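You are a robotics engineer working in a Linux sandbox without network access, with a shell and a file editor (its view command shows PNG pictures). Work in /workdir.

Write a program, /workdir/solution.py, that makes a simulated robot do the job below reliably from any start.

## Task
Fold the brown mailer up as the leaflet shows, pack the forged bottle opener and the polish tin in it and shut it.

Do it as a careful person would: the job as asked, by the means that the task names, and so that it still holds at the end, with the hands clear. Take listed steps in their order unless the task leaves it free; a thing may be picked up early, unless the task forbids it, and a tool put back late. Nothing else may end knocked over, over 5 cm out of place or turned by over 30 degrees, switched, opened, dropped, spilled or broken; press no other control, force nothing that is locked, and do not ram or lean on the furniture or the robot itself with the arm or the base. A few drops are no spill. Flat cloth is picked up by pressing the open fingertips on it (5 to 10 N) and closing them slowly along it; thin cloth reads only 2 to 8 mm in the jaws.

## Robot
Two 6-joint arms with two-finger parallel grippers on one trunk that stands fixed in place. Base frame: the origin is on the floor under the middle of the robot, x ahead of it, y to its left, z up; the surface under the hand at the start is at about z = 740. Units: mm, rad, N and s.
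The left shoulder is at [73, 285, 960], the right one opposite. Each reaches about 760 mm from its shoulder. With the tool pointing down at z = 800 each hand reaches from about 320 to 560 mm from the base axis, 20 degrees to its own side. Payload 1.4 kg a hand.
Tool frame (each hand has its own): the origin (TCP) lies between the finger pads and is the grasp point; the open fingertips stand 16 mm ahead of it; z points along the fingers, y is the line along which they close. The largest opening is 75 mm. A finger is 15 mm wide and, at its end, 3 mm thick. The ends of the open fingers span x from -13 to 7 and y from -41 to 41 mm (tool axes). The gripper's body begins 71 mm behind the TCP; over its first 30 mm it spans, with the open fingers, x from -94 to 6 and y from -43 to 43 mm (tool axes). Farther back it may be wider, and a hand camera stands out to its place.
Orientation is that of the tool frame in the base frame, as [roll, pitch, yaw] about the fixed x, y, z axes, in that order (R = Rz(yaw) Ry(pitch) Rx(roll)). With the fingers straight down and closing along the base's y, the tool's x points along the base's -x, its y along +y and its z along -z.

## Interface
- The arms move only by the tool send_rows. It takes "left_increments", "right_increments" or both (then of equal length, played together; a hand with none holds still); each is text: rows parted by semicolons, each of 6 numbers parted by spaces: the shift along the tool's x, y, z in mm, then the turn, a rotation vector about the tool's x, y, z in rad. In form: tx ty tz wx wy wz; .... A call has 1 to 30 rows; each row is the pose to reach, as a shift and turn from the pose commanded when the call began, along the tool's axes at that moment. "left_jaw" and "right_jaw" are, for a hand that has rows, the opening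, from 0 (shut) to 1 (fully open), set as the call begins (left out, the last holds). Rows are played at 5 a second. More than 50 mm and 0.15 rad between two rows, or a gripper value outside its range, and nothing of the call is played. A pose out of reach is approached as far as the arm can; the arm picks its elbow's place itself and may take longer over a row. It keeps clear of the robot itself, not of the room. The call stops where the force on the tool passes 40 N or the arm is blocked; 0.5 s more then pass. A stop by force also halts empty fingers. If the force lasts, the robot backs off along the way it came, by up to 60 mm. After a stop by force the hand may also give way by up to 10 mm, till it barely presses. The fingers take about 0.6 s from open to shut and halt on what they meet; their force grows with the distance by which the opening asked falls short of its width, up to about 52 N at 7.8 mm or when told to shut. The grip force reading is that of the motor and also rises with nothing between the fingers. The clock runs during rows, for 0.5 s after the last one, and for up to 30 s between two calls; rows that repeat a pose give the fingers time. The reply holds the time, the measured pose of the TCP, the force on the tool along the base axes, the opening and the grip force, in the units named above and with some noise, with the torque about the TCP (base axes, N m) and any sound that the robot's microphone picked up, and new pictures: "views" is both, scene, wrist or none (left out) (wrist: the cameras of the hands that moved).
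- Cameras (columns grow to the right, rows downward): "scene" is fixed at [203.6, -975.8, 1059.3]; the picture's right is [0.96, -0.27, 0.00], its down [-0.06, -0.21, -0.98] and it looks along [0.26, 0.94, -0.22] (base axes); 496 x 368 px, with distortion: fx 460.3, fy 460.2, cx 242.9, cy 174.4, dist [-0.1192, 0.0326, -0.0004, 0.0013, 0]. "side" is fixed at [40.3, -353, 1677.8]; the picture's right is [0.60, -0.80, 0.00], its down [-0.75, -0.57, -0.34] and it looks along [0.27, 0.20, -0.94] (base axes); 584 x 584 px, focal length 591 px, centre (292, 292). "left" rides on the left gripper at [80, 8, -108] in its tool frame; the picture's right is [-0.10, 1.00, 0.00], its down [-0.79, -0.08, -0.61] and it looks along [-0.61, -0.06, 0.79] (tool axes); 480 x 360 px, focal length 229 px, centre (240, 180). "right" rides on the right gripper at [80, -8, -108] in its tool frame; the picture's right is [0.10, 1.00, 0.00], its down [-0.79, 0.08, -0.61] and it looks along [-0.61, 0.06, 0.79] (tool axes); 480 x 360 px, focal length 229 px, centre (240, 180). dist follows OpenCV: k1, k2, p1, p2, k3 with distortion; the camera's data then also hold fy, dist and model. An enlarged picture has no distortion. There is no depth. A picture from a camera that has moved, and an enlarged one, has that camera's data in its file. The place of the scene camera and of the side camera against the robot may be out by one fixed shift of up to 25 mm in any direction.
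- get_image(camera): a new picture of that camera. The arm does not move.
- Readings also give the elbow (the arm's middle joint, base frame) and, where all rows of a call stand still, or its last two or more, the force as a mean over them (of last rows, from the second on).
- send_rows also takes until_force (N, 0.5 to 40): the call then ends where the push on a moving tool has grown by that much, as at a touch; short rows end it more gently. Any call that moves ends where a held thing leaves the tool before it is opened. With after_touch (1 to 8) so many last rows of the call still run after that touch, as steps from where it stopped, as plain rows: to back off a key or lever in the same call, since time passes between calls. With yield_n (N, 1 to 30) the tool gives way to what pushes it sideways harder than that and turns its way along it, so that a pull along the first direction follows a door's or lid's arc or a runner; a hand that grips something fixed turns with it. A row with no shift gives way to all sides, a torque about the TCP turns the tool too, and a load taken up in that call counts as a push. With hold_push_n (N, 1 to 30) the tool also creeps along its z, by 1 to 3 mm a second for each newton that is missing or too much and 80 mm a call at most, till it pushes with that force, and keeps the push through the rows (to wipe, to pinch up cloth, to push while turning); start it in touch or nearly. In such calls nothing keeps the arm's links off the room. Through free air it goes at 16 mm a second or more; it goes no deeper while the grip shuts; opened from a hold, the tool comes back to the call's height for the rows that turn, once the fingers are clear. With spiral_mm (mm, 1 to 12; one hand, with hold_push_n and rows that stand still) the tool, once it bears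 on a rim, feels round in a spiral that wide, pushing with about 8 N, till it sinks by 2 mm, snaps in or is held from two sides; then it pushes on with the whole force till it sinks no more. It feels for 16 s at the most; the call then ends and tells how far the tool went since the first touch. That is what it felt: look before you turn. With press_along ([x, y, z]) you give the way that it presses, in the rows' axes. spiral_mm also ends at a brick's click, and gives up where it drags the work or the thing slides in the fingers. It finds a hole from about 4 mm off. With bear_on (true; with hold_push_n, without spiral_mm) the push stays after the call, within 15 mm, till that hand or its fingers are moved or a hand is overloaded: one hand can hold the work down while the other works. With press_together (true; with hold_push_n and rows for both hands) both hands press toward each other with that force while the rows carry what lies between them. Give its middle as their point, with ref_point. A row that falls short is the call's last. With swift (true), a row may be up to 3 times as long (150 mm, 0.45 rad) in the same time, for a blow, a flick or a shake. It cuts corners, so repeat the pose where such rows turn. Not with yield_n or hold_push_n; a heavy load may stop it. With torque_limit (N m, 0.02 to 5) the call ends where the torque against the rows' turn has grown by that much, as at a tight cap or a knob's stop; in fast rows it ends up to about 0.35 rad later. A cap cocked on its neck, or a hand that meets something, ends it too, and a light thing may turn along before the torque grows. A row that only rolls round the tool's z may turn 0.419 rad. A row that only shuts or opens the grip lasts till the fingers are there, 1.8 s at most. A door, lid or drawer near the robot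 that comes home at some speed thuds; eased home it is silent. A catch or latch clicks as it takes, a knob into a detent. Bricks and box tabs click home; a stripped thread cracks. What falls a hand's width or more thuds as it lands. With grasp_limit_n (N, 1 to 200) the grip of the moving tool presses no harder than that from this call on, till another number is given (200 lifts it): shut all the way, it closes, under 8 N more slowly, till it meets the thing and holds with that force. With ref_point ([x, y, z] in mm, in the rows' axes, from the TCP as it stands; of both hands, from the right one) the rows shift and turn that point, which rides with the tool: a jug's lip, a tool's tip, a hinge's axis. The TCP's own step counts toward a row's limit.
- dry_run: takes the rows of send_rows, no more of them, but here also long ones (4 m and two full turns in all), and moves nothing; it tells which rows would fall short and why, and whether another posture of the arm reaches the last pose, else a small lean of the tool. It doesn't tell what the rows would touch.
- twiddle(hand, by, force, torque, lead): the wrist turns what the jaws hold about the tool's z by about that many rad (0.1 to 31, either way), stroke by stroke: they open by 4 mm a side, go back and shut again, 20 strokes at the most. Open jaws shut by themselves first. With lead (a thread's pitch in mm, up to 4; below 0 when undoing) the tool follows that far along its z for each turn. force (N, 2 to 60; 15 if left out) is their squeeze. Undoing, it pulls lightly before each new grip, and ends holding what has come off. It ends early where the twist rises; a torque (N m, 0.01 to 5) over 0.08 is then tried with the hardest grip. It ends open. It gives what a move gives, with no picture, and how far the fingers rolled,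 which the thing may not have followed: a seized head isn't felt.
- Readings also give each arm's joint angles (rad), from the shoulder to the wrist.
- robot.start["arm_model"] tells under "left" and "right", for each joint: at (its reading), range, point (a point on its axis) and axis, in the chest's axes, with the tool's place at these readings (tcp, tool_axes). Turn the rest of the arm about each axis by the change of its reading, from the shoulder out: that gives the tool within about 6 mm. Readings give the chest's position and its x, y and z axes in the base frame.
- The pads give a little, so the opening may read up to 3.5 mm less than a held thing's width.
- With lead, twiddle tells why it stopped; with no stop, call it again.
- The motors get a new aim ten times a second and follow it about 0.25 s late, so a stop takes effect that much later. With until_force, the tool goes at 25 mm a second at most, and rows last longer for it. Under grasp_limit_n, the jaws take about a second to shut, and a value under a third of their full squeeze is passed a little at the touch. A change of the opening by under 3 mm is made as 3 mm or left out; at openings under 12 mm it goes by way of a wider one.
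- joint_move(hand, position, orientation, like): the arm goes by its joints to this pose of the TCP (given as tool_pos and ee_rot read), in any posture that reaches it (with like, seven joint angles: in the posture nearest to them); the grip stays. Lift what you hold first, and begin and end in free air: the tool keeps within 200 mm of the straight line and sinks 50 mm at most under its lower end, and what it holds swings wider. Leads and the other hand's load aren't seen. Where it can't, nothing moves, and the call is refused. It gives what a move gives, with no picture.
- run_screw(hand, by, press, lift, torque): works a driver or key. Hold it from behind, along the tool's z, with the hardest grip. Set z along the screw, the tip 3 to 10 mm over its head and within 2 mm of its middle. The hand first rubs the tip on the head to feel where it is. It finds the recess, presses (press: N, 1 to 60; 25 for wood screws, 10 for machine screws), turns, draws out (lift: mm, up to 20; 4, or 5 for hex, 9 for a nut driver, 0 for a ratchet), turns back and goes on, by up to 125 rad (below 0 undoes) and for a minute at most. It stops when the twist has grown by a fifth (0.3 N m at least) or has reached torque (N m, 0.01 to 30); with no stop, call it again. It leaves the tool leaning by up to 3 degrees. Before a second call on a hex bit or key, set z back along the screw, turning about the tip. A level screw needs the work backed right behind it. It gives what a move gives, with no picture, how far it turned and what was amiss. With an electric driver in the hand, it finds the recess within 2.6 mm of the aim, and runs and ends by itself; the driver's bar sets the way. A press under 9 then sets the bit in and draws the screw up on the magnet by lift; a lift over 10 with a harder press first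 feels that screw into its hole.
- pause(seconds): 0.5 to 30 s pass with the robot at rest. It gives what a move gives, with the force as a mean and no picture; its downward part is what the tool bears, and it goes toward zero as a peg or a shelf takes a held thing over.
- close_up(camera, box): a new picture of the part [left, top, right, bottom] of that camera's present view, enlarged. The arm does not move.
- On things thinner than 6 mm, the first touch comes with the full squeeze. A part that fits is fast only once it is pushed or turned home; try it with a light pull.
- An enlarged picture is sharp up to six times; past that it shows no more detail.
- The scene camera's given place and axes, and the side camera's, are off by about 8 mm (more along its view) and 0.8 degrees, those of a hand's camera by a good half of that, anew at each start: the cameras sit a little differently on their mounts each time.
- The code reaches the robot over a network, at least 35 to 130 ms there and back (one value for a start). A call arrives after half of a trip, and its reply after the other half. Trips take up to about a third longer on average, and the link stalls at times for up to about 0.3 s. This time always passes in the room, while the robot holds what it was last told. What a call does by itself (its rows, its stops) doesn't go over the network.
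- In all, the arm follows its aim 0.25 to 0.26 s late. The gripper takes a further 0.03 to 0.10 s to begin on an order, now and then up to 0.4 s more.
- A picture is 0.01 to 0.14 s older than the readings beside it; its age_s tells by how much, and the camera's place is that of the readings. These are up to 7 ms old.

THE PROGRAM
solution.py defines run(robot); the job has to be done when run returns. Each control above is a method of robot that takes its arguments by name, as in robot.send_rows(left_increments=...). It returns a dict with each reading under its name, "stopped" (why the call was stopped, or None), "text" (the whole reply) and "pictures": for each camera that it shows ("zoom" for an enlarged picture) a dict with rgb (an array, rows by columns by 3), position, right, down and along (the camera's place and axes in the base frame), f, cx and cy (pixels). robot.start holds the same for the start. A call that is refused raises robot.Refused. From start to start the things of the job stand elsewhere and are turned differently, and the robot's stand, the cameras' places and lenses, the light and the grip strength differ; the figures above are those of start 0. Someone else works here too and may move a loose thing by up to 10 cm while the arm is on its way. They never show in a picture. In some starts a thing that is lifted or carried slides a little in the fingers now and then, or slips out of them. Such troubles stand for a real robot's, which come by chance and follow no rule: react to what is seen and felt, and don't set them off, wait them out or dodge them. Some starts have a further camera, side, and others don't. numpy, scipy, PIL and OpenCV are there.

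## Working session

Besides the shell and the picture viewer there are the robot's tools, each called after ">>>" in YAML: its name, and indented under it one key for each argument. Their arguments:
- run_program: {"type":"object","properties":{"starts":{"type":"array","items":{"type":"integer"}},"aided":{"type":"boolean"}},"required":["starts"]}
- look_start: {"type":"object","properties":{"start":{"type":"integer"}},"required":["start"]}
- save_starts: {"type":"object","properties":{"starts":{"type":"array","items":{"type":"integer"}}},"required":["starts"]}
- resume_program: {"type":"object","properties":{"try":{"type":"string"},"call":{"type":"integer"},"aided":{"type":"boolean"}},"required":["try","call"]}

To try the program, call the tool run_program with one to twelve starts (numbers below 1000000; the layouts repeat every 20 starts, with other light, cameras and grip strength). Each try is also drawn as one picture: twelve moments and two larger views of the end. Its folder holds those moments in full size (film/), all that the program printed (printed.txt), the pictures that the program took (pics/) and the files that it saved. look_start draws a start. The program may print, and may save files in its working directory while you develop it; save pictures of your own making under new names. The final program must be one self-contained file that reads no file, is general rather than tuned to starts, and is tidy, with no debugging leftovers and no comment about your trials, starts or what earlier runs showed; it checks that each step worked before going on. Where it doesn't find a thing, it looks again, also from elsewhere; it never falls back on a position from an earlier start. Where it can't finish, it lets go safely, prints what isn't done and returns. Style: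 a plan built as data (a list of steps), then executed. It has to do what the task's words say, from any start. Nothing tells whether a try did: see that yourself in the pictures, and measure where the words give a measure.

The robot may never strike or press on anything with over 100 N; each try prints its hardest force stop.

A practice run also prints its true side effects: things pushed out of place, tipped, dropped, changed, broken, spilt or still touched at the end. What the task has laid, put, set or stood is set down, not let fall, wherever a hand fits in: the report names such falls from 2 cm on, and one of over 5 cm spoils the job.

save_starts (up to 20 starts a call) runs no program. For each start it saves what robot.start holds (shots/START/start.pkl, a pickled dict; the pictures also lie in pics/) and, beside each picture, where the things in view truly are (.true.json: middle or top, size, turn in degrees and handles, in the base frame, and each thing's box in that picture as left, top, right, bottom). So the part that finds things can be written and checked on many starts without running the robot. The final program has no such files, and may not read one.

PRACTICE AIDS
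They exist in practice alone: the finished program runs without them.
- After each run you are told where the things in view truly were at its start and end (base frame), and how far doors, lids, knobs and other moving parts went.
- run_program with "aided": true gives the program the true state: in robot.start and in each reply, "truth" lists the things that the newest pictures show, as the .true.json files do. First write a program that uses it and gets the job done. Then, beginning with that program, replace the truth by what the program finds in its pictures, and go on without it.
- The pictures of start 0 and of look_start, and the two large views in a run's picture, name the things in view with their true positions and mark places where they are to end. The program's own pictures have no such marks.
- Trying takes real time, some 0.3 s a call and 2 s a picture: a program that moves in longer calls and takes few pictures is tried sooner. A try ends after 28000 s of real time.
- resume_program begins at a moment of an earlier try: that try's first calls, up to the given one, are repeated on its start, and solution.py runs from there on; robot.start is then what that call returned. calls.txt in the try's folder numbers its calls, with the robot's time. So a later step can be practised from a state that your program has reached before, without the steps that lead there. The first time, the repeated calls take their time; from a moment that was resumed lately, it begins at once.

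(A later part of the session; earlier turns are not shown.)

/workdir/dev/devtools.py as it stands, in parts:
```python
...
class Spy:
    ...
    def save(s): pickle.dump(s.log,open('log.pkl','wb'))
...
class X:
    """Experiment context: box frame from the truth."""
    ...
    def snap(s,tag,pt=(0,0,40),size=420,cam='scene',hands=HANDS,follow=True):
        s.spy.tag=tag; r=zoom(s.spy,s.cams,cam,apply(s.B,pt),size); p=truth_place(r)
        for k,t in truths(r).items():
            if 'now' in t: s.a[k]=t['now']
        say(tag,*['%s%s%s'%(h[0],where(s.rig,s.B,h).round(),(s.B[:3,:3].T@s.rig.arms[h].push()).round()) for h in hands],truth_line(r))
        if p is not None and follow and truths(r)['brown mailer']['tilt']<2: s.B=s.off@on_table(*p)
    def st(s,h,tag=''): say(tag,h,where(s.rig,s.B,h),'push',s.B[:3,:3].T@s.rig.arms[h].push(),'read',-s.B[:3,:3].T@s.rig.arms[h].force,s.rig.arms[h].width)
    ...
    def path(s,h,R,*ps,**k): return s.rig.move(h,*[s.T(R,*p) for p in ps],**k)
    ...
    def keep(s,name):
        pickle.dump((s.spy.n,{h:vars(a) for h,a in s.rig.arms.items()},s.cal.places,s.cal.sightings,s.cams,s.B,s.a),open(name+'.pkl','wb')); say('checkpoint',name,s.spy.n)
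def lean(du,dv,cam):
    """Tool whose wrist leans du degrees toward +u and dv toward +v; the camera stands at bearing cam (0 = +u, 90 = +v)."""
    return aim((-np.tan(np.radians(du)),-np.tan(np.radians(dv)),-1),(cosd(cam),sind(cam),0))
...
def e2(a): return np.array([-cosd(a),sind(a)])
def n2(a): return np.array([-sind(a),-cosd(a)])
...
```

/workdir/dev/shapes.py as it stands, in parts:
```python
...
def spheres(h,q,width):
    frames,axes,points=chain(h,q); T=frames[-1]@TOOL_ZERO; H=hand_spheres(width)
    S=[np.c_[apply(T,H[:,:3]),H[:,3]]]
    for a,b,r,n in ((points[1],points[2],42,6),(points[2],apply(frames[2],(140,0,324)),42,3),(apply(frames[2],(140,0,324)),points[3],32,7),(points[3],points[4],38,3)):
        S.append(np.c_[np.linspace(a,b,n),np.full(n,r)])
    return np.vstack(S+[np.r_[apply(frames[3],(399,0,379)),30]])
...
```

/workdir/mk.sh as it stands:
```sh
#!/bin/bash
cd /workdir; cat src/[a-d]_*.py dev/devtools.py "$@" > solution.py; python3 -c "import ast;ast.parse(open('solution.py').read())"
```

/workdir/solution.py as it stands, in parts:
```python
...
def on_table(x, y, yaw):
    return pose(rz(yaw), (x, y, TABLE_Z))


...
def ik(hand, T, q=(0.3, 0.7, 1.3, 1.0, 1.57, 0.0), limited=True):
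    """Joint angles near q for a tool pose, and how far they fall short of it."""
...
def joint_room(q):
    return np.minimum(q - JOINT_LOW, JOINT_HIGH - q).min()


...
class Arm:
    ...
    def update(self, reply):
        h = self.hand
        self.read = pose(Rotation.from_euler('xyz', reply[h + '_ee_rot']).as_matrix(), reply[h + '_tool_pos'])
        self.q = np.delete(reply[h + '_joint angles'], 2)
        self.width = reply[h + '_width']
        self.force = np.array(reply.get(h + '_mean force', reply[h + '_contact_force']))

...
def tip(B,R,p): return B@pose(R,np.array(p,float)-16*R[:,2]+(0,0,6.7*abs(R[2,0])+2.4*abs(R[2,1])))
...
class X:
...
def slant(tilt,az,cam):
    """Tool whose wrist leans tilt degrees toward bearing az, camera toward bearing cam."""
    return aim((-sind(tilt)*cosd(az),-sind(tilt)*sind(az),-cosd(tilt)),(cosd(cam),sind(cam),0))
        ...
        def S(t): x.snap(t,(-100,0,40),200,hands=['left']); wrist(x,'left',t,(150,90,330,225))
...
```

```bash
cd /workdir; cat dev/devtools.py dev/x24.py
```

```text
import pickle, os, time
np.set_printoptions(suppress=True,precision=1,linewidth=170)
class Spy:
    def __init__(s,robot): s._r=robot; s.start=robot.start; s.Refused=robot.Refused; s.log=[('start',{},robot.start,'')]; s.n=0; s.tag=''
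    def __getattr__(s,name):
        f=getattr(s._r,name)
        def g(**k):
            s.n+=1
            r=f(**k); s.log.append((name,k,r,s.tag))
            if r.get('stopped') or 'out of reach' in r['text']: say('  !!',s.n,r.get('stopped'),[x for x in r['text'].split('\n') if 'reach' in x])
            for x in r['text'].split('\n'):
                if 'sound' in x or 'click' in x or 'thud' in x or 'heard' in x: say('  ~~',s.n,x)
            return r
        return g
    def save(s): pickle.dump(s.log,open('log.pkl','wb'))
def say(*a):
    with open('say.txt','a') as f: print(*a,file=f)
def truths(r): return {t['name'].replace('brown mailer ',''):t for t in r.get('truth') or []}
def truth_line(r):
    T=truths(r); m=T.get('brown mailer')
    return (str(m['centre'])+' yaw %g tilt %g | '%(m['yaw'],m['tilt']) if m else '')+', '.join('%s %.0f'%(k.replace('left ','L').replace('right ','R').replace(' wall',''),t['now']) for k,t in sorted(T.items()) if 'now' in t and abs(t['now'])>.9)
def zoom(spy,cams,cam,pt,size):
    p=cams[cam]; d=np.array(pt,float)-p['position']; z=d@p['along']
    x=p['f']*(d@p['right'])/z+p['cx'];y=p['f']*(d@p['down'])/z+p['cy'];w=p['f']*size/z/2
    H,W=p['rgb'].shape[:2]
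    return spy.close_up(camera=cam,box=[int(max(0,x-w)),int(max(0,y-w*H/W)),int(min(W,x+w)),int(min(H,y+w*H/W))])
def resume(spy,path):
    n,arms,places,sight,cams=pickle.load(open(path,'rb'))[:5]
    if 'left_joint angles' not in spy.start: spy.start=spy.pause(seconds=.5); n+=1
    rig=Rig(spy)
    for h,a in rig.arms.items(): a.errors=arms[h]['errors']; a.told=arms[h]['told']; a.aim=arms[h].get('aim',ik(h,a.told,a.q)[0]); a.load=arms[h].get('load',np.zeros(3))
    spy.n=n; cal=Calibration(rig.arms); cal.places=places; cal.sightings=sight
    return rig,cal,cams
def checkpoint(spy,rig,cal,cams,name):
    pickle.dump((spy.n,{h:vars(a) for h,a in rig.arms.items()},cal.places,cal.sightings,cams),open(name+'.pkl','wb')); say('checkpoint',name,spy.n)
def unit(v): return np.array(v,float)/np.linalg.norm(v)
def aim(z,x):
    z=unit(z); x=unit(np.array(x,float)-z*(z@np.array(x,float))); return np.array([x,np.cross(z,x),z]).T
def tip(B,R,p): return B@pose(R,np.array(p,float)-16*R[:,2]+(0,0,6.7*abs(R[2,0])+2.4*abs(R[2,1])))
def sind(a): return np.sin(np.radians(a))
def cosd(a): return np.cos(np.radians(a))
def where(rig,B,h): return apply(inv(B),rig.arms[h].fingertip())
def goto(rig,poses,jaws=None,**k):
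    for h,T in poses.items():
        if rig.arms[h].joints_for(T) is None: raise Failed('%s no reach %s %s'%(h,T[:3,3].round(),ik(h,T,rig.arms[h].q,False)[0].round(2).tolist()))
    return rig.play({h:rig.swing(h,[rig.arms[h].joints_for(T)]) for h,T in poses.items()},jaws=jaws,**k)
PIV={'front wall':(0,-56.4),'back wall':(0,56.4),'left outer wall':(-98.2,0),'right outer wall':(98.2,0)}
def truth_place(r):
    T=truths(r); m=T.get('brown mailer')
    if not m: return None
    P=[((0,0),m['centre'][:2])]+[(p,T[k]['pivot'][:2]) for k,p in PIV.items() if k in T]
    f=least_squares(lambda x:np.r_[np.ravel([apply(on_table(*x),(*p,0))[:2]-q for p,q in P]),x[2]-m['yaw']],[*m['centre'][:2],m['yaw']])
    return f.x
class X:
    """Experiment context: box frame from the truth."""
    def __init__(s,robot,path,origin=(350,-43,-95)):
        s.spy=Spy(robot); s.rig,s.cal,s.cams=resume(s.spy,path); st=pickle.load(open(path,'rb'))
        s.off=on_table(*s.cal.places[0])@inv(on_table(*origin)); s.B=st[5] if len(st)>5 else on_table(*s.cal.places[0]); s.a=st[6] if len(st)>6 else {}
    def snap(s,tag,pt=(0,0,40),size=420,cam='scene',hands=HANDS,follow=True):
        s.spy.tag=tag; r=zoom(s.spy,s.cams,cam,apply(s.B,pt),size); p=truth_place(r)
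        for k,t in truths(r).items():
            if 'now' in t: s.a[k]=t['now']
        say(tag,*['%s%s%s'%(h[0],where(s.rig,s.B,h).round(),(s.B[:3,:3].T@s.rig.arms[h].push()).round()) for h in hands],truth_line(r))
        if p is not None and follow and truths(r)['brown mailer']['tilt']<2: s.B=s.off@on_table(*p)
    def st(s,h,tag=''): say(tag,h,where(s.rig,s.B,h),'push',s.B[:3,:3].T@s.rig.arms[h].push(),'read',-s.B[:3,:3].T@s.rig.arms[h].force,s.rig.arms[h].width)
    def T(s,R,*p): return tip(s.B,R,p) if len(p)==3 else (tip(s.B,R,p[:3]),s.B[:3,:3]@np.array(p[3:],float))
    def go(s,h,R,*p,jaw=None): return goto(s.rig,{h:s.T(R,*p)},None if jaw is None else {h:jaw})
    def path(s,h,R,*ps,**k): return s.rig.move(h,*[s.T(R,*p) for p in ps],**k)
    def press(s,h,R,u,v,f=(0,0,-22),top=3): s.path(h,R,(u,v,top+6),(u,v,top),(u,v,top,0,0,-4),(u,v,top,*f),step=12,rest=2); s.st(h,'press')
    def keep(s,name):
        pickle.dump((s.spy.n,{h:vars(a) for h,a in s.rig.arms.items()},s.cal.places,s.cal.sightings,s.cams,s.B,s.a),open(name+'.pkl','wb')); say('checkpoint',name,s.spy.n)
def lean(du,dv,cam):
    """Tool whose wrist leans du degrees toward +u and dv toward +v; the camera stands at bearing cam (0 = +u, 90 = +v)."""
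    return aim((-np.tan(np.radians(du)),-np.tan(np.radians(dv)),-1),(cosd(cam),sind(cam),0))
def rest_of(a): return max(0,.57*(a-12))
def push_arc(a,rest,k,re=52.6,depth=12):
    """(outward, up, force outward, force up) of a fingertip that holds a flap at angle a."""
    M=k*np.radians(max(0,a-max(rest,rest_of(a))))*1000
    if a<=90: o,w,r=re*cosd(a)+1.5*sind(a)+3.5,max(1,1.5+re*sind(a)-1.5*cosd(a)-depth),re
    else: r=re-depth; o,w=r*cosd(a)+4*sind(a),1.5+r*sind(a)-1.5*cosd(a)
    T=M/r; R=T*.7*abs(cosd(a))*(1 if a<90 else 0)
    return o,w,-T*sind(a)-R*cosd(a),T*cosd(a)-R*sind(a)
def e2(a): return np.array([-cosd(a),sind(a)])
def n2(a): return np.array([-sind(a),-cosd(a)])
def moment(a,k): return k*np.radians(min(a,.43*a+7))*1000
def wall_tip(a,depth=18,face=96,k=.4,rest=0):
    """(inward, up, force inward, force up) for a wall hinged at (0,1.5)."""
    edge=np.array([0,1.5])+52.6*e2(a)+1.5*n2(a); p=edge-depth*e2(max(a,face))-(2.5*max(0,sind(a)),0)
    M=min(moment(a,k),k*np.radians(max(0,a-rest))*1000); r=52.6 if a<face else 52.6-depth
    return p[0],max(p[1],1),M/r*(sind(a) if a>90 else 1/max(sind(a),.6)),min(0,M/r*cosd(a))
def roll_tip(o,e,depth,face=96):
    """(inward, up) for the side flap with outer angle o and elbow angle e."""
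    edge=np.array([0,1.5])+53*e2(o)+6.8*e2(o+e/2)+50.5*e2(o+e)+1.5*n2(o+e)
    p=edge-depth*e2(max(o+e,face))
    return p[0],p[1]
def hook(B,R,p,width=0,d=(1,0,0)):
    """Pose with the trailing finger's inner corner (or, shut, the leading outer corner) over p and the lowest corner at p's height."""
    s=-np.sign(R[:,1]@d); c=np.array([0,s*width/2 if width else -s*2.4,16]); t=np.array(p[:3],float)-R@c
    low=min((R@(a,b*(width/2+2.4),16)+t)[2] for a in (-7,6.5) for b in (-1,1)); t[2]+=p[2]-low
    return (B@pose(R,t),B[:3,:3]@np.array(p[3:] if len(p)>3 else (0,0,0),float))
def wrist(x,h,tag,box=(170,150,310,255)):
    x.spy.tag=tag; r=x.spy.close_up(camera=h,box=list(box)); T=truths(r)
    for k,t in T.items():
        if 'now' in t: x.a[k]=t['now']
    return r
def corner(x,h,d=(1,0,0)):
    a=x.rig.arms[h]; T=inv(x.B)@a.tool(torques=gravity_torques(h,a.q)-a.levers(a.q)@a.push())
    c=[apply(T,(i,j*a.width/2,16)) for i in (-7,6.5) for j in (-1,1)]; return min(c,key=lambda p:p[2]+.3*p@d),x.B[:3,:3].T@a.push()
def lift(x,h,edge,d,RH,hp,radius=57,cam=270,under=9,P=13,top=44,N=20,side=0):
    """edge: (u,v) of the free edge; d: unit push direction."""
    rig=x.rig; o=OTHER[h]; d=np.array([*d,0.]); e=np.array([*edge,0.]); W=30; n=np.cross((0,0,1),d)
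    for k in range(4):
        R=lean(*(-under*d+side*n)[:2],cam)
        def H(s,w,f=0,fw=0): return hook(x.B,R,(*(e+s*d+(0,0,w)),*(f*d+(0,0,fw))),W,d)
        def both(goals,f,**kw): return rig.play({h:rig.line(h,goals,kw.pop('step')),o:rig.line(o,[x.T(RH,*hp,3,*(-f*d+(0,0,-N)))])},**kw)
        rig.move(h,H(-6,30),jaw=W,rest=0); rig.move(h,H(-5,5),H(-5,0,0,-2),step=12,rest=2)
        ok=both([H(.5,0,3,-1),H(.5,0,4,-5),H(.5,-1,P,-5)],.4*P,step=3,rest=2); c=corner(x,h,d)
        ok=ok and both([H(.5,2,P),H(1,7,P)]+[H(radius*(1-cosd(a)),radius*sind(a),P) for a in (16,26)],.4*P,step=6)
        c2=corner(x,h,d); say('lift',k,*c,*c2)
        if ok and c2[1]@d>P/2: break
        rig.move(h,H(-10,35),rest=0); x.snap('retry',hands=[]); x.press(o,RH,*hp,(0,0,-N))
    both([H(radius*(1-cosd(35)),radius*sind(35),P),H(radius*.4,radius*.6,P*.7),H(radius*.65,radius*.62,4)],0,step=6)
    return H
def slant(tilt,az,cam):
    """Tool whose wrist leans tilt degrees toward bearing az, camera toward bearing cam."""
    return aim((-sind(tilt)*cosd(az),-sind(tilt)*sind(az),-cosd(tilt)),(cosd(cam),sind(cam),0))
def ear(x,wall,S,top=158,hold=8):
    rig=x.rig; a=x.a.get(wall+' wall',85); f0=x.a.get('left %s ear'%wall,0); sv=-1 if wall=='front' else 1
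    def E(f,off=6,r=44,up=0):
        F=panel_frames({wall:a,'left %s ear'%wall:f})['left %s ear'%wall]; p=apply(F,(-94.8-r,sv*(56.4+12),1.5-off))+(0,0,up)
        az=np.interp(f,(0,100),(240,180)) if wall=='front' else np.interp(f,(40,150),(180,240))
        return x.T(slant(45,az,az+90),*p)
    goto(rig,{'left':E(f0-12,12,up=60)},{'left':0}); rig.move('left',E(f0-12,12),step=20)
    rig.move('left',*[E(f) for f in np.linspace(f0,70,7)],step=15); S('ear 70')
    rig.move('left',*[E(f) for f in np.linspace(85,top,6)],step=15,rest=2); S('ear top'); x.spy.pause(seconds=hold)
    rig.move('left',*[E(f) for f in np.linspace(140,50,6)],step=20); S('ear back')
    rig.move('left',E(50,20,up=60),step=20)
def roll(x,S,keep=True):
    rig=x.rig; R=lean(0,-25,270)
    def L(W,*ps,**k):
        for i in range(2):
            if x.path('left',R,*[(p[0]-W/2,0,p[1]-3,*((p[2],0,p[3]) if len(p)>2 else (0,0,0))) for p in ps],jaw=W,**k): break
    def Q(o,e,r=30):
        p=np.array([-98.2,1.5])+53*e2(o)+6.8*e2(o+min(e,90))+r*e2(o+e)+1.5*n2(o+e); return tuple(p)
    W=50
    L(W,(-175,60),(-217,60),step=25); L(W,(-217,8),step=20)
    L(W,(-203,8,2,0),(-194,32,3,0),(-176,58,2,0),(-150,78,2,0),(-125,86,2,0),step=8); S('60')
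    L(W,(-105,88,2,0),step=8); S('upright')
    L(W,(*Q(86,45),2,-1),(*Q(88,65),2,-2),(*Q(89,88),1,-3),step=8); S('88')
    L(W,(*Q(89,110),1,-4),step=8); S('110')
    x.keep('over')
    for e in (122,138,154):
        u,w=Q(89,e); W=u+100; L(W,(u,w,3,-4),step=8); S('%d'%e)
    u,w=Q(90,175); x.path('left',R,(-95,0,w-3,3,0,-2),jaw=0,rest=8,grasp_limit_n=15); x.st('left'); S('pinched')
    x.keep('pinched')
    x.path('left',R,(-95,0,w-3),jaw=25,rest=6); S('opened')
def run(robot):
    x=X(robot,'/workdir/runs/022_start4/b.pkl'); rig=x.rig
    try:
        RH=lean(40,20,-60); RW=lean(-20,-6,190); U=-25
        x.path('right',RH,(10,5,3),(10,5,25),(10,18,25),step=12); x.press('right',RH,10,18,(0,-3,-22))
        def P(a,rest):
            i,w,fi,fw=wall_tip(a,rest=rest); return (U,-56.4+i,w,0,fi,fw)
        S=lambda t,h=['left']:x.snap(t,(-80,-30,30),280,hands=h)
        x.path('left',RW,(U,-112,25),P(30,35),step=12)
        x.path('left',RW,*[P(a,35) for a in np.linspace(30,138,12)],step=15,rest=2); S('at 138')
        x.spy.pause(seconds=20); S('20 s')
        x.path('left',RW,*[P(a,80) for a in np.linspace(138,55,7)],step=15,rest=1); S('back')
        x.path('left',RW,(U,-100,70),step=20)
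        x.keep('wall'); ear(x,'front',S)
        x.go('left',lean(-9,0,270),-200,0,70)
        x.keep('ear')
        def S(t): x.snap(t,(-100,0,40),200,hands=['left']); wrist(x,'left',t,(150,90,330,225))
        H=lift(x,'left',(-208.5,0),(1,0),RH,(10,18),P=9); S('lift')
        rig.move('left',H(0,45),H(-15,60),step=12); S('let go')
        x.keep('flap')
        roll(x,S)
    finally: x.keep('end'); x.spy.save()
```

```bash
cd /workdir; cat src/c_vision.py; cat dev/mock.py; cat dev/shapes.py; cat dev/e5.py; cat sheet.py
```

```text
# ---------------------------------------------------------------- pictures

def camera_pose(picture):
    return pose(np.array([picture['right'], picture['down'], picture['along']]).T, picture['position'])


def sample(image, xy):
    """Image values at these pixels; NaN outside."""
    flat = xy.reshape(-1, xy.shape[-2], 2).astype(np.float32)
    values = cv2.remap(image, flat, None, cv2.INTER_LINEAR, borderMode=cv2.BORDER_CONSTANT, borderValue=np.nan)
    return values.reshape(xy.shape[:-1])


class View:
    """A hand camera's picture, with the arm's joint angles when it was taken."""

    def __init__(self, hand, q, width, picture):
        self.hand, self.q = hand, q
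        self.f, self.centre = picture['f'], np.array([picture['cx'], picture['cy']]) - 0.5
        rgb = cv2.GaussianBlur(picture['rgb'].astype(np.float32), (0, 0), 0.8)
        total = rgb.sum(-1) + 30
        own = self.hand_mask(camera_mount(hand), width, total.shape)
        self.brown, self.green, self.light = (np.where(own, np.nan, a).astype(np.float32) for a in (
            (rgb[..., 0] - rgb[..., 2]) / total, (2 * rgb[..., 1] - rgb[..., 0] - rgb[..., 2]) / total, total / 3))

    def hand_mask(self, mount, width, shape):
        """The pixels that the gripper itself may cover."""
        mask = np.zeros(shape, np.uint8)
        for part in gripper_parts(width)[:5]:
            hull = cv2.convexHull(self.project(mount, part)[0].round().astype(np.int32))
            cv2.fillConvexPoly(mask, hull, 1)
        return cv2.dilate(mask, cv2.getStructuringElement(cv2.MORPH_ELLIPSE, (31, 31))) > 0

    def project(self, camera, points):
        d = (points - camera[:3, 3]) @ camera[:3, :3]
        return self.f * d[..., :2] / np.maximum(d[..., 2:], 1) + self.centre, d[..., 2]

    def flatten(self, image, camera, points):
        """What the picture shows at these points of the room."""
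        xy, depth = self.project(camera, points)
        return np.where(depth > 20, sample(image, np.clip(xy, -9, 9999)), np.nan)


def camera_mount(hand):
    s = SIDE[hand]
    axes = np.array([[-0.0974 * s, 0.9952, 0], [-0.787, -0.077 * s, -0.6122], [-0.6093, -0.0596 * s, 0.7907]])
    return pose(Rotation.from_matrix(axes.T).as_matrix(), (80, 8 * s, -108))


def gripper_parts(width):
    """Corner points of the gripper's convex parts in the tool frame: fingers, body, motor, camera."""
    def slab(x0, x1, y0, y1, z):
        return [(x, y, z) for x in (x0, x1) for y in (y0, y1)]
    w = width / 2
    parts = []
    for s in (1, -1):
        tip, waist = slab(-7, 6.5, s * w, s * (w + 2.5), 16), slab(-28, 7, s * w, s * (w + 7.5), -7)
        parts += [tip + waist, waist + slab(-62, 7, s * w, s * (w + 27), -42) + slab(-75, 7, s * w, s * (w + 27), -62)]
    parts.append(slab(-94, 7, -46, 46, -58) + slab(-94, 7, -46, 46, -80))
    parts.append(slab(-92, -14, -31, 31, -80) + slab(-76, -14, -31, 31, -200))
    parts.append(slab(70, 102, -22, 22, -100) + slab(70, 102, -22, 22, -134))
    return [np.array(part, float) for part in parts]


def table_grid(step):
    x, y = np.meshgrid(np.arange(60, 820, step), np.arange(-600, 600, step), indexing='ij')
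    return np.stack([x, y, np.full(x.shape, TABLE_Z)], -1)


def table_tint(brown):
    """Brownness of the bare table and of the card, from values that hold both."""
    values = brown[np.isfinite(brown)]
    table = np.percentile(values, 25)
    card = values[values > table + 0.06]
    return table, np.median(card) if len(card) > 50 else table + 0.1


def search_blank(view, camera):
    """Rough place of the flat blank by its shape, and how well that fits."""
    step = 6
    grid = table_grid(step)
    brown = view.flatten(view.brown, camera, grid)
    if np.isfinite(brown).sum() < 1000:
        return None, 0.0
    table, card = table_tint(brown)
    vote = np.nan_to_num(np.clip((brown - (table + card) / 2) / (card - table) * 4, -1, 1)).astype(np.float32)
    vote = cv2.copyMakeBorder(vote, 50, 50, 50, 50, cv2.BORDER_CONSTANT, value=0)
    x, y = np.meshgrid(*[np.arange(-50, 51) * step] * 2, indexing='ij')
    shape = on_blank(x, y).astype(np.float32)
    shape = 1.8 * shape - 0.8 * cv2.dilate(shape, cv2.getStructuringElement(cv2.MORPH_ELLIPSE, (13, 13)))
    best = (0.0, None)
    for yaw in range(-180, 180, 4):
        turned = cv2.warpAffine(shape, cv2.getRotationMatrix2D((50, 50), yaw, 1), (101, 101))
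        _, score, _, (col, row) = cv2.minMaxLoc(cv2.matchTemplate(vote, turned, cv2.TM_CCORR))
        if score > best[0]:
            best = (score, on_table(*grid[row, col, :2], yaw))
    return best[1], best[0] / np.abs(shape).sum()


def find_edges(view, camera, points, normals, reach):
    """For outline points of card against the table, the nearest such edge in the picture."""
    xy, depth = view.project(camera, points)
    along = view.project(camera, points + np.cross((0, 0, 1), normals))[0] - xy
    across = along[:, ::-1] * (1, -1) / (np.linalg.norm(along, axis=1)[:, None] + 1e-9)
    across *= np.sign(((view.project(camera, points + normals)[0] - xy) * across).sum(1))[:, None]
    offsets = np.arange(-reach - 3, reach + 3.01, 0.5)
    lines = np.clip(xy[:, None] + offsets[None, :, None] * across[:, None], -9, 9999)
    brown = sample(view.brown, lines)
    drop = brown[:, :-6] - brown[:, 6:]
    seen = (depth > 30) & np.isfinite(drop[:, len(offsets) // 2 - 3])
    drop, offsets, rows = np.nan_to_num(drop), offsets[3:-3], np.arange(len(xy))
    k = (drop * (1 - 0.3 * np.abs(offsets) / reach)).argmax(1)
    found = seen & (drop[rows, k] > 0.035) & (k > 2) & (k < len(offsets) - 3)
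    k = np.clip(k, 3, len(offsets) - 4)
    weights = np.stack([np.maximum(drop[rows, k + j] - 0.6 * drop[rows, k], 0) for j in range(-3, 4)], 1)
    offset = offsets[k] + weights @ (np.arange(-3, 4) * 0.5) / (weights.sum(1) + 1e-9)
    return seen, found, xy + offset[:, None] * across, across


def fit_camera(view, camera, reach):
    """Pose of the camera in the flat blank's frame and the root of its information, or None."""
    x = np.zeros(6)
    for span, scale in ((30, 8), (30, 6), (20, 4), (10, 2), (6, 1), (4, 0.5), (3, 0.5)):
        if span > reach:
            continue
        now = camera @ nudge(x)
        points = FLAT_POINTS.copy()
        points[:, 2] = np.where(((now[:3, 3] - points) * FLAT_NORMALS).sum(1) > 0, 0.8, CARD)
        seen, found, xy, across = find_edges(view, now, points, FLAT_NORMALS, span)
        if found.sum() < 40:
            return None
        points, xy, across = points[found], xy[found], across[found]
        fit = least_squares(lambda x: np.r_[((view.project(camera @ nudge(x), points)[0] - xy) * across).sum(1),
                                            x * scale / 30], x, loss='cauchy', f_scale=scale, max_nfev=15)
        x = fit.x
    good = (np.abs(fit.fun[:-6]) < 0.8).sum()
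    if good < max(50, 0.7 * seen.sum()):
        return None
    spread = np.linalg.inv(fit.jac.T @ fit.jac) + 0.3 ** 2 * np.eye(6)
    return camera @ nudge(x), np.linalg.cholesky(np.linalg.inv(spread)).T


"""Kinematic stand-in for the robot: lints a dev program for reach and clearances."""
import sys,pickle,glob,runpy,os,numpy as np
from scipy.spatial.transform import Rotation
G=runpy.run_path('/workdir/solution.py'); globals().update({k:v for k,v in G.items() if not k.startswith('__')})
exec(open('/workdir/dev/shapes.py').read())
class Mock:
    class Refused(Exception): pass
    def __init__(s,r):
        s.q={h:np.delete(r[h+'_joint angles'],2) for h in HANDS}; s.T={h:fk(h,s.q[h]) for h in HANDS}; s.w={h:r[h+'_width'] for h in HANDS}; s.pics=r.get('pictures') or {}; s.n=0; s.t=0; s.start=s.reply()
    def reply(s):
        r={'stopped':None,'text':'','pictures':{},'t':s.t}
        for h in HANDS:
            r.update({h+'_tool_pos':s.T[h][:3,3],h+'_ee_rot':Rotation.from_matrix(s.T[h][:3,:3]).as_euler('xyz'),h+'_joint angles':np.insert(s.q[h],2,0),h+'_width':s.w[h],h+'_contact_force':[0,0,40],h+'_finger_force':0})
        return r
    def send_rows(s,**k):
        s.n+=1; rows={h:[np.array(x.split(),float) for x in k[h+'_increments'].split(';')] for h in HANDS if h+'_increments' in k}
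        T0=dict(s.T); worst={}
        for h in rows:
            if h+'_jaw' in k: s.w[h]=k[h+'_jaw']*75
        for i in range(len(next(iter(rows.values())))):
            s.t+=.2
            for h in rows:
                T=T0[h]@pose(rotv(rows[h][i][3:]),rows[h][i][:3]); d=inv(s.T[h])@T
                if np.linalg.norm(d[:3,3])>50 or np.linalg.norm(logr(d[:3,:3]))>.15: print(s.n,'ROW TOO LONG',h,i)
                s.T[h]=T; s.q[h],e=ik(h,T,s.q[h])
                if e>1: worst['reach '+h]=-e
            S={h:spheres(h,s.q[h],s.w[h]) for h in HANDS}
            for name,d in [('arms',gap(S['left'],S['right']))]+[('plate '+h,plate_gap(S[h])) for h in rows]:
                if d<(24 if name=='arms' else 8): worst[name]=min(worst.get(name,99),round(d))
        s.t+=.6
        if worst: print('call',s.n,worst,{h:s.T[h][:3,3].round() for h in rows})
        return s.reply()
    def __getattr__(s,n): return lambda **k:s.reply()
d=sorted(glob.glob('/workdir/runs/%s*'%sys.argv[1]))[-1]; L=pickle.load(open(d+'/log.pkl','rb'))
os.makedirs('/tmp/m',exist_ok=True); os.chdir('/tmp/m')
if os.path.exists('say.txt'): os.remove('say.txt')
i=int(sys.argv[2])
while 'left_joint angles' not in L[i][2]: i-=1
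m=Mock(L[i][2])
try: run(m)
except G['Failed'] as e:
    import traceback; print('FAILED',e,[f.line[:150] for f in traceback.extract_tb(e.__traceback__) if f.name=='run'])
print('ok',m.n,'calls',round(m.t),'s')
def hand_spheres(width):
    w=width/2; S=[]
    for s in (1,-1):
        S+=[(x,s*(w+1),13,3) for x in (-4,4)]+[(x,s*(w+3),0,4.5) for x in (-17,-7,3)]+[(x,s*(w+6),-17,7) for x in (-30,-15,0)]+[(x,s*(w+13),-42,13) for x in (-50,-28,-6)]
    S+=[(x,y,-69,11) for x in np.linspace(-83,-4,5) for y in np.linspace(-35,35,5)]
    S+=[(-44,0,z,32) for z in (-105,-135,-166)]
    S+=[(x,0,z,r) for x,z,r in ((0,-100,12),(25,-104,12),(50,-108,12),(72,-112,16),(90,-117,18))]
    return np.array(S,float)
def spheres(h,q,width):
    frames,axes,points=chain(h,q); T=frames[-1]@TOOL_ZERO; H=hand_spheres(width)
    S=[np.c_[apply(T,H[:,:3]),H[:,3]]]
    for a,b,r,n in ((points[1],points[2],42,6),(points[2],apply(frames[2],(140,0,324)),42,3),(apply(frames[2],(140,0,324)),points[3],32,7),(points[3],points[4],38,3)):
        S.append(np.c_[np.linspace(a,b,n),np.full(n,r)])
    return np.vstack(S+[np.r_[apply(frames[3],(399,0,379)),30]])
def gap(A,B): return (np.linalg.norm(A[:,None,:3]-B[None,:,:3],axis=2)-A[:,None,3]-B[None,:,3]).min()
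def plate_gap(S):
    S=S[S[:,2]<960]
    return (np.hypot(np.maximum(S[:,0]-160,0),np.maximum(S[:,2]-856,0))-S[:,3]).min()
def calibrate(rig):
    cal=Calibration(rig.arms)
    def go(poses):
        rig.play({h:rig.swing(h,[rig.arms[h].joints_for(T)]) for h,T in poses.items()},rest=2,look=True)
        return rig.views()
    def mirror(x,y,z,yaw,pitch,roll,y0=0):
        return {h:pose(rz(-s*yaw)@ry(-pitch)@rx(-s*roll)@DOWN,(x,y0+s*y,z)) for h,s in SIDE.items()}
    views=go(mirror(300,170,1020,25,5,0))+go(mirror(380,230,980,80,0,0))
    found=[]
    for v in views:
        C=rig.arms[v.hand].camera(v.q); B,score=search_blank(v,C)
        f=fit_camera(v,inv(B)@C,30) if B is not None else None
        say(v.hand,place_of(B),round(score,2),f is not None)
        if f: found.append((score,v,B,f))
    found.sort(key=lambda a:-a[0])
    cal.places.append(place_of(found[0][2]))
    for score,v,B,f in found:
        if abs(wrap(place_of(B)[2]-cal.places[0][2]))<20: cal.add(v,*f)
    cal.solve()
    mid=apply(on_table(*cal.places[0]),(0,40,0)); x0=np.clip(mid[0],300,450); y0=mid[1]*.7
    for x,y,z,yaw,pitch,roll in [(0,150,130,60,0,0),(40,130,110,110,10,-10),(0,140,100,20,-5,30),(-40,150,110,-30,10,20),(20,130,120,70,30,-25),(20,140,120,0,25,0),(-20,130,90,90,-20,20),(0,130,90,45,0,0)]:
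        P=mirror(x0+x,y,740+z,yaw,pitch,roll,y0); P={h:T for h,T in P.items() if rig.arms[h].joints_for(T) is not None}
        if not P: continue
        for v in go(P):
            B=on_table(*cal.places[0]); C=inv(B)@rig.arms[v.hand].camera(v.q)
            f=fit_camera(v,C,20)
            if f: cal.add(v,*f)
            say(v.hand,twist(inv(C)@f[0]) if f else None)
        cal.solve()
    say(cal.places,'\n',rig.arms['left'].errors,'\n',rig.arms['right'].errors)
    return cal
def run(robot):
    spy=Spy(robot)
    try:
        rig=Rig(spy); cal=calibrate(rig)
        pickle.dump((spy.n,{h:vars(a) for h,a in rig.arms.items()},cal.places,cal.sightings,robot.start['pictures']),open('state.pkl','wb'))
    finally: spy.save()
import sys,pickle,glob,cv2,numpy as np
def sheet(run,cols=4,sel=None,w=470,cams=None):
    d=sorted(glob.glob('/workdir/runs/%s*'%run))[-1]; L=pickle.load(open(d+'/log.pkl','rb')); ims=[]
    for i,(n,k,r,tag) in enumerate(L):
        if i==0: continue
        for c,p in (r.get('pictures') or {}).items():
            if cams and c not in cams: continue
            im=p['rgb'][:,:,::-1].astype('f4'); im=np.clip(im*125/im.mean()*.85,0,255).astype('u1'); s=w/im.shape[1]; im=cv2.resize(im,None,fx=s,fy=s,interpolation=cv2.INTER_AREA)
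            H=int(w*.75); o=np.zeros((H,w,3),'u1'); a=max(0,(im.shape[0]-H)//2); im=im[a:a+H]; o[:im.shape[0],:im.shape[1]]=im[:,:w]
            cv2.putText(o,'%d %s'%(len(ims),tag),(3,14),0,.5,(0,255,255),1); ims.append(o)
    print(d,len(ims))
    if sel: ims=[ims[i] for i in sel if -len(ims)<=i<len(ims)]
    while len(ims)%cols: ims.append(ims[0]*0)
    cv2.imwrite('/workdir/w/o.png',np.vstack([np.hstack(ims[i:i+cols]) for i in range(0,len(ims),cols)]))
if __name__=='__main__':
    a=sys.argv; sheet(a[1],int(a[2]) if len(a)>2 else 4,list(eval(a[3])) if len(a)>3 and a[3] else None,int(a[4]) if len(a)>4 else 400,a[5].split(',') if len(a)>5 else None)
```

View /workdir/start0/pics/000_side.png

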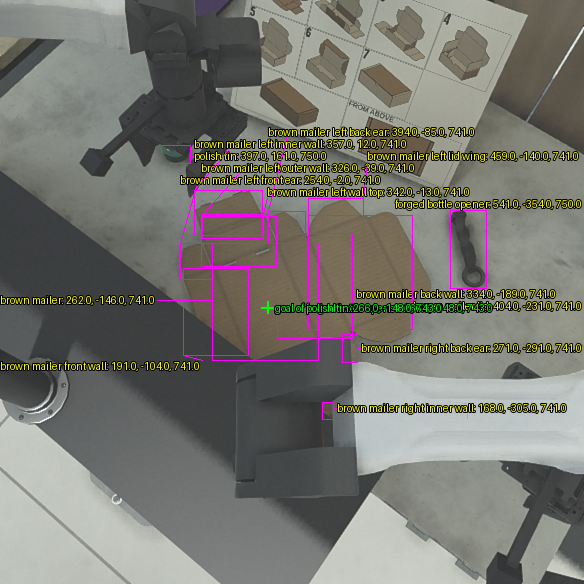

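View /workdir/w/z_leaf.png

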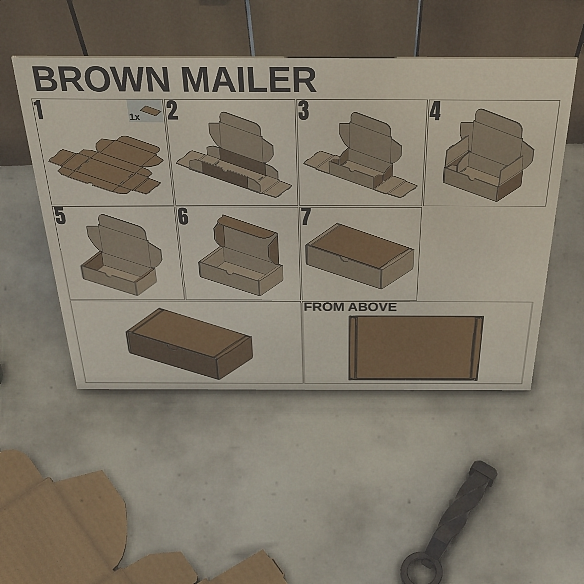

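```bash
cd /workdir; sed -i 's/az=np.interp(f,(0,100),(240,180)) if/az=np.interp(f,(0,100),(215,175)) if/; s/return x.T(slant(45,az,az+90),\*p)/return x.T(slant(np.interp(f,(0,60),(35,45)),az,az+90),*p)/' dev/devtools.py; ./mk.sh dev/x24.py; python3 dev/mock.py 022 -1 2>&1 | tail -20
```

```text
call 4 {'arms': 24} {'left': array([334.,  -7., 781.])}
call 8 {'plate left': -16} {'left': array([268., 106., 748.])}
call 9 {'plate left': -11} {'left': array([307.,  88., 797.])}
ok 50 calls 98 s
```

```bash
cd /workdir; cat > /tmp/t.py <<'E'
import runpy,numpy as np
G=runpy.run_path('/workdir/solution.py'); globals().update({k:v for k,v in G.items() if not k.startswith('__')})
exec(open('/workdir/dev/shapes.py').read())
B=on_table(350,-43,-95)
for tilt,az,cam in [(35,215,305),(35,215,270),(35,215,240),(25,215,305),(20,215,305),(30,200,290),(35,215,125),(35,240,150),(45,240,150),(35,270,180),(25,270,180),(15,270,180),(35,240,180)]:
    T=tip(B,slant(tilt,az,cam),(-140,-78,12)); q,e=ik('left',T); S=spheres('left',q,0); S=S[S[:,2]<960]
    g=(np.hypot(np.maximum(S[:,0]-160,0),np.maximum(S[:,2]-856,0))-S[:,3])
    print(tilt,az,cam,round(e),round(joint_room(q),2),round(g.min()),S[g.argmin()].round())
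E
python3 /tmp/t.py
```

```text
35 215 305 0 0.35 -7 [168. 124. 862.  18.]
35 215 270 0 0.39 -18 [160. 162. 838.  18.]
35 215 240 0 0.4 -2 [176. 203. 820.  18.]
25 215 305 0 0.48 7 [178. 107. 874.  18.]
20 215 305 0 0.56 14 [184.  98. 878.  18.]
30 200 290 0 0.55 6 [180. 144. 868.  18.]
35 215 125 0 0.16 3 [174. 129. 803.  11.]
35 240 150 0 0.25 2 [173.  80. 803.  11.]
45 240 150 0 0.13 -19 [172. 128. 860.  32.]
35 270 180 0 0.53 8 [194.  67. 877.  32.]
25 270 180 0 0.62 34 [217.  65. 890.  32.]
15 270 180 0 0.74 51 [222.  25. 826.  11.]
35 240 180 0 0.3 23 [203. 112. 889.  32.]
```

```bash
cd /workdir; sed -i 's/np.interp(f,(0,60),(35,45))/np.interp(f,(0,70),(15,45))/' dev/devtools.py; ./mk.sh dev/x24.py; python3 dev/mock.py 022 -1 2>&1 | tail -20
```

```text
call 4 {'arms': 24} {'left': array([334.,  -7., 781.])}
ok 50 calls 99 s
```

>>> resume_program:
  try: "022_start4"
  call: 73
  aided: true

```text
start 4: the program ran to its end; ended at 208 s after 60 calls; force stops 0; side effects: wares box is still touched; wares box left inner is still touched; picture: runs/045_start4/film.png
truly, at the start (base frame, mm): brown mailer middle [350.0, -43.0, 741.0], turned -95.0 degrees; forged bottle opener middle [582.0, -356.0, 750.0], turned -98.0 degrees; brown mailer inside top [354.0, -43.0, 743.0], turned -95.0 degrees; polish tin middle [524.0, 154.0, 750.0], turned -44.0 degrees; brown mailer left inner wall middle [365.0, 141.0, 741.0], turned to 0.0 degrees (shut 90.0, open 0.0); brown mailer right inner wall middle [335.0, -227.0, 741.0], turned to 0.0 degrees (shut 90.0, open 0.0); brown mailer left wall top middle [362.0, 111.0, 741.0], turned to 0.0 degrees (shut 90.0, open 0.0); brown mailer right wall top middle [337.0, -197.0, 741.0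], turned to 0.0 degrees (shut 90.0, open 0.0); brown mailer left front ear middle [278.0, 83.0, 741.0], turned to -0.0 degrees (shut 90.0, open 0.0); brown mailer left outer wall middle [360.0, 82.0, 741.0], turned to -0.0 degrees (shut 90.0, open 0.0); brown mailer right front ear middle [259.0, -156.0, 741.0], turned to -0.0 degrees (shut 90.0, open 0.0); brown mailer right outer wall middle [340.0, -168.0, 741.0], turned to -0.0 degrees (shut 90.0, open 0.0); brown mailer left back ear middle [441.0, 70.0, 741.0], turned to 0.0 degrees (shut 90.0, open 0.0)
truly, at the end (base frame, mm): brown mailer middle [347.0, -42.0, 741.0], turned -95.0 degrees; forged bottle opener middle [582.0, -356.0, 750.0], turned -98.0 degrees; brown mailer inside top [351.0, -42.0, 743.0], turned -95.0 degrees; polish tin middle [524.0, 154.0, 750.0], turned -44.0 degrees; brown mailer left inner wall middle [355.0, 43.0, 776.0], turned to 122.6 degrees (shut 90.0, open 0.0); brown mailer left outer wall middle [356.0, 56.0, 768.0], turned to 89.5 degrees (shut 90.0, open 0.0); brown mailer left wall top middle [356.0, 54.0, 797.0], turned to 36.4 degrees (shut 90.0, open 0.0); brown mailer left front ear middle [321.0, 56.0, 769.0], turned to 89.4 degrees (shut 90.0, open 0.0); brown mailer back wall middle [430.0, -49.0, 741.0], turned to 0.0 degrees (shut 90.0, open 0.0); brown mailer front wall middle [288.0, -37.0, 768.0], turned to 83.8 degrees (shut 90.0, open 0.0); brown mailer left back ear middle [439.0, 70.0, 742.0], turned to 0.0 degrees (shut 90.0, open 0.0); brown mailer right outer wall middle [336.0, -167.0, 742.0], turned to 0.0 degrees (shut 90.0, open 0.0); brown mailer right back ear middle [418.0, -168.0, 742.0], turned to 0.0 degrees (shut 90.0, open 0.0); brown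 mailer right front ear middle [272.0, -155.0, 766.0], turned to -13.1 degrees (shut 90.0, open 0.0); brown mailer right wall top middle [334.0, -196.0, 742.0], turned to -0.0 degrees (shut 90.0, open 0.0); brown mailer lid middle [511.0, -57.0, 742.0], turned to -0.0 degrees (shut 90.0, open 0.0)
truly, parts that move: brown mailer left inner wall turns from 90 (shut) to 0 (open) degrees: 0 at the start, 0 to 131.7 on the way, 122.6 at the end; brown mailer right inner wall turns from 90 (shut) to 0 (open) degrees: 0 at the start, 0 to 0 on the way, -0 at the end; brown mailer left wall top turns from 90 (shut) to 0 (open) degrees: 0 at the start, 0 to 46.8 on the way, 36.4 at the end; brown mailer right wall top turns from 90 (shut) to 0 (open) degrees: 0 at the start, 0 to 0 on the way, -0 at the end; brown mailer left front ear turns from 90 (shut) to 0 (open) degrees: -0 at the start, -27.9 to 160.1 on the way, 89.4 at the end; brown mailer left outer wall turns from 90 (shut) to 0 (open) degrees: -0 at the start, -0.1 to 91.6 on the way, 89.5 at the end; brown mailer right front ear turns from 90 (shut) to 0 (open) degrees: -0 at the start, -27.9 to -0 on the way, -13.1 at the end; brown mailer right outer wall turns from 90 (shut) to 0 (open) degrees: -0 at the start, -0 to -0 on the way, 0 at the end
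```

```bash
cd /workdir; cat $(ls -d runs/* | tail -1)/say.txt
```

```text
press right [ 8.4 16.8  7.3] push [  1.4  -2.4 -21.3] read [  0.3  -5.4 -24.8] 0.0
at 138 l[-25. -21.  31.][ 1.  7. -9.] [349.0, -42.0, 741.0] yaw -95 tilt 0 | front 144, Lfront ear -18, Rfront ear -18
20 s l[-25. -21.  31.][ 1.  7. -9.] [348.0, -42.0, 741.0] yaw -95 tilt 0 | front 146, Lfront ear -28, Rfront ear -28
back l[-24. -93.  27.][-1. -0.  3.] [348.0, -42.0, 741.0] yaw -95 tilt 0 | front 87, Lfront ear -13, Rfront ear -13
checkpoint wall 83
ear 70 l[-115.  -20.   15.][-4.  0.  3.] [348.0, -42.0, 741.0] yaw -95 tilt 0 | front 88, Lfront ear 66, Rfront ear -13
ear top l[-55. -34.  14.][-5. -0.  4.] [348.0, -42.0, 741.0] yaw -95 tilt 0 | front 83, Lfront ear 160, Rfront ear -13
ear back l[-127.  -28.   14.][-4. -1.  4.] [348.0, -42.0, 741.0] yaw -95 tilt 0 | front 83, Lfront ear 95, Rfront ear -13
checkpoint ear 94
lift 0 [-207.1    5.3   -0.1] [ 8.7  0.2 -5.3] [-202.9    2.9   23.5] [8.4 0.7 2.6]
lift l[-177.   -4.   39.][11. -0. -6.] [348.0, -42.0, 741.0] yaw -95 tilt 0 | front 83, Lfront ear 95, Linner 27, Lwall top 18, Rfront ear -13
let go l[-208.   -2.   58.][-2.  0.  6.] [348.0, -42.0, 741.0] yaw -95 tilt 0 | front 83, Lfront ear 95, Linner 8, Lwall top 4, Rfront ear -13
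checkpoint flap 104
60 l[-149.   -3.   86.][ 2.  1. -2.] [348.0, -42.0, 741.0] yaw -95 tilt 0 | front 83, Lfront ear 95, Linner 48, Louter 43, Lwall top 25, Rfront ear -13
upright l[-126.   -3.   87.][1. 0. 1.] [348.0, -42.0, 741.0] yaw -95 tilt 0 | front 83, Lfront ear 95, Linner 50, Louter 59, Lwall top 25, Rfront ear -13
88 l[-80.  -0.  57.][-1. -1. -0.] [348.0, -42.0, 741.0] yaw -95 tilt 0 | front 83, Lfront ear 95, Linner 73, Louter 90, Lwall top 28, Rfront ear -13
110 l[-81.  -1.  44.][-2. -2.  2.] [348.0, -42.0, 741.0] yaw -95 tilt 0 | front 83, Lfront ear 95, Linner 90, Louter 91, Lwall top 28, Rfront ear -13
checkpoint over 118
122 l[-80.  -2.  40.][ 2.  1. -4.] [348.0, -42.0, 741.0] yaw -95 tilt 0 | front 83, Lfront ear 103, Linner 103, Louter 92, Lwall top 25, Rfront ear -13
138 l[-83.  -2.  33.][ 2.  0. -3.] [347.0, -42.0, 741.0] yaw -95 tilt 0 | front 83, Lfront ear 94, Linner 118, Louter 91, Lwall top 23, Rfront ear -13
154 l[-87.  -3.  26.][ 2. -0. -1.] [347.0, -42.0, 741.0] yaw -95 tilt 0 | front 84, Lfront ear 90, Linner 132, Louter 90, Lwall top 25, Rfront ear -13
 left [-91.8  -2.2  23.4] push [ 2.   0.2 -0.3] read [ 0.9  0.  -4.2] 12.0
pinched l[-92.  -2.  23.][ 2.  0. -0.] [347.0, -42.0, 741.0] yaw -95 tilt 0 | front 84, Lfront ear 90, Linner 126, Louter 90, Lwall top 46, Rfront ear -13
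checkpoint pinched 130
opened l[-90.  -0.  22.][-2. -2.  6.] [347.0, -42.0, 741.0] yaw -95 tilt 0 | front 84, Lfront ear 89, Linner 123, Louter 90, Lwall top 36, Rfront ear -13
checkpoint end 133
```

```bash
cd /workdir; cat > dev/x25.py <<'E'
def roll(x,S,V=0,R=lean(0,-25,270)):
    rig=x.rig
    def L(W,*ps,**k):
        for i in range(2):
            if x.path('left',R,*[(p[0]-W/2,V,p[1]-3,*((p[2],0,p[3]) if len(p)>2 else (0,0,0))) for p in ps],jaw=W,**k): break
    def Q(o,e,r=30):
        p=np.array([-98.2,1.5])+53*e2(o)+6.8*e2(o+min(e,90))+r*e2(o+e)+1.5*n2(o+e); return tuple(p)
    W=50
    L(W,(-175,60),(-217,60),step=25); L(W,(-217,8),step=20)
    L(W,(-203,8,2,0),(-194,32,3,0),(-176,58,2,0),(-150,78,2,0),(-125,86,2,0),(-105,88,2,0),step=8)
    L(W,(*Q(86,45),2,-1),(*Q(88,65),2,-2),(*Q(89,88),1,-3),(*Q(89,110),1,-4),step=8); S('110')
    for e in (122,138,154):
        u,w=Q(89,e); W=u+100; L(W,(u,w,3,-4),step=8)
    u,w=Q(90,175); x.path('left',R,(-95,V,w-3,3,0,-2),jaw=0,rest=8,grasp_limit_n=15); x.st('left'); S('pinched')
    return w-3
def run(robot):
    x=X(robot,'/workdir/runs/045_start4/flap.pkl'); rig=x.rig
    try:
        RH=lean(40,20,-60); R=lean(0,-35,270)
        def S(t): x.snap(t,(-100,0,40),200)
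        w=roll(x,S,-25,R)
        x.keep('pinched')
        RP=lean(45,25,-75)
        x.path('right',RH,(10,18,3),(10,18,70),step=15); x.path('right',RP,(-40,35,85),(-95,35,72),step=15); S('above')
        for f in (5,10,15,22,30):
            x.path('right',RP,(-95,35,57,0,0,-f),step=5,rest=3); S('press %d'%f)
        x.keep('pressed')
        x.path('left',R,(-95,-25,w),jaw=0,rest=6,grasp_limit_n=40); x.st('left'); S('hard')
        x.path('left',R,(-95,-25,w),jaw=30,rest=8); S('opened')
        x.path('right',RP,(-95,35,57),(-90,35,85),step=10); S('off')
    finally: x.keep('end'); x.spy.save()
E
./mk.sh dev/x25.py; python3 dev/mock.py 045 31 2>&1 | tail
```

```text
call 4 {'plate left': -5} {'left': array([311.,  44., 794.])}
call 5 {'plate left': -5} {'left': array([312.,  30., 790.])}
call 6 {'plate left': -4} {'left': array([312.,  33., 784.])}
call 7 {'plate left': -4} {'left': array([312.,  36., 778.])}
call 8 {'plate left': -1} {'left': array([316.,  40., 777.])}
call 16 {'plate left': 0} {'left': array([317.,  50., 776.])}
call 17 {'plate left': 0} {'left': array([317.,  50., 776.])}
ok 18 calls 37 s
```

```bash
cd /workdir; sed -i 's/R=lean(0,-35,270)$/R=lean(0,-25,270)/; s/RP=lean(45,25,-75)/RP=lean(45,32,-75)/; s/,35,/,38,/g' dev/x25.py; ./mk.sh dev/x25.py; python3 dev/mock.py 045 31 2>&1 | tail
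```

```text
call 10 {'arms': 10} {'right': array([401.,  54., 867.])}
call 11 {'arms': 17} {'right': array([401.,  52., 839.])}
call 18 {'arms': 11} {'right': array([402.,  47., 879.])}
ok 18 calls 37 s
```

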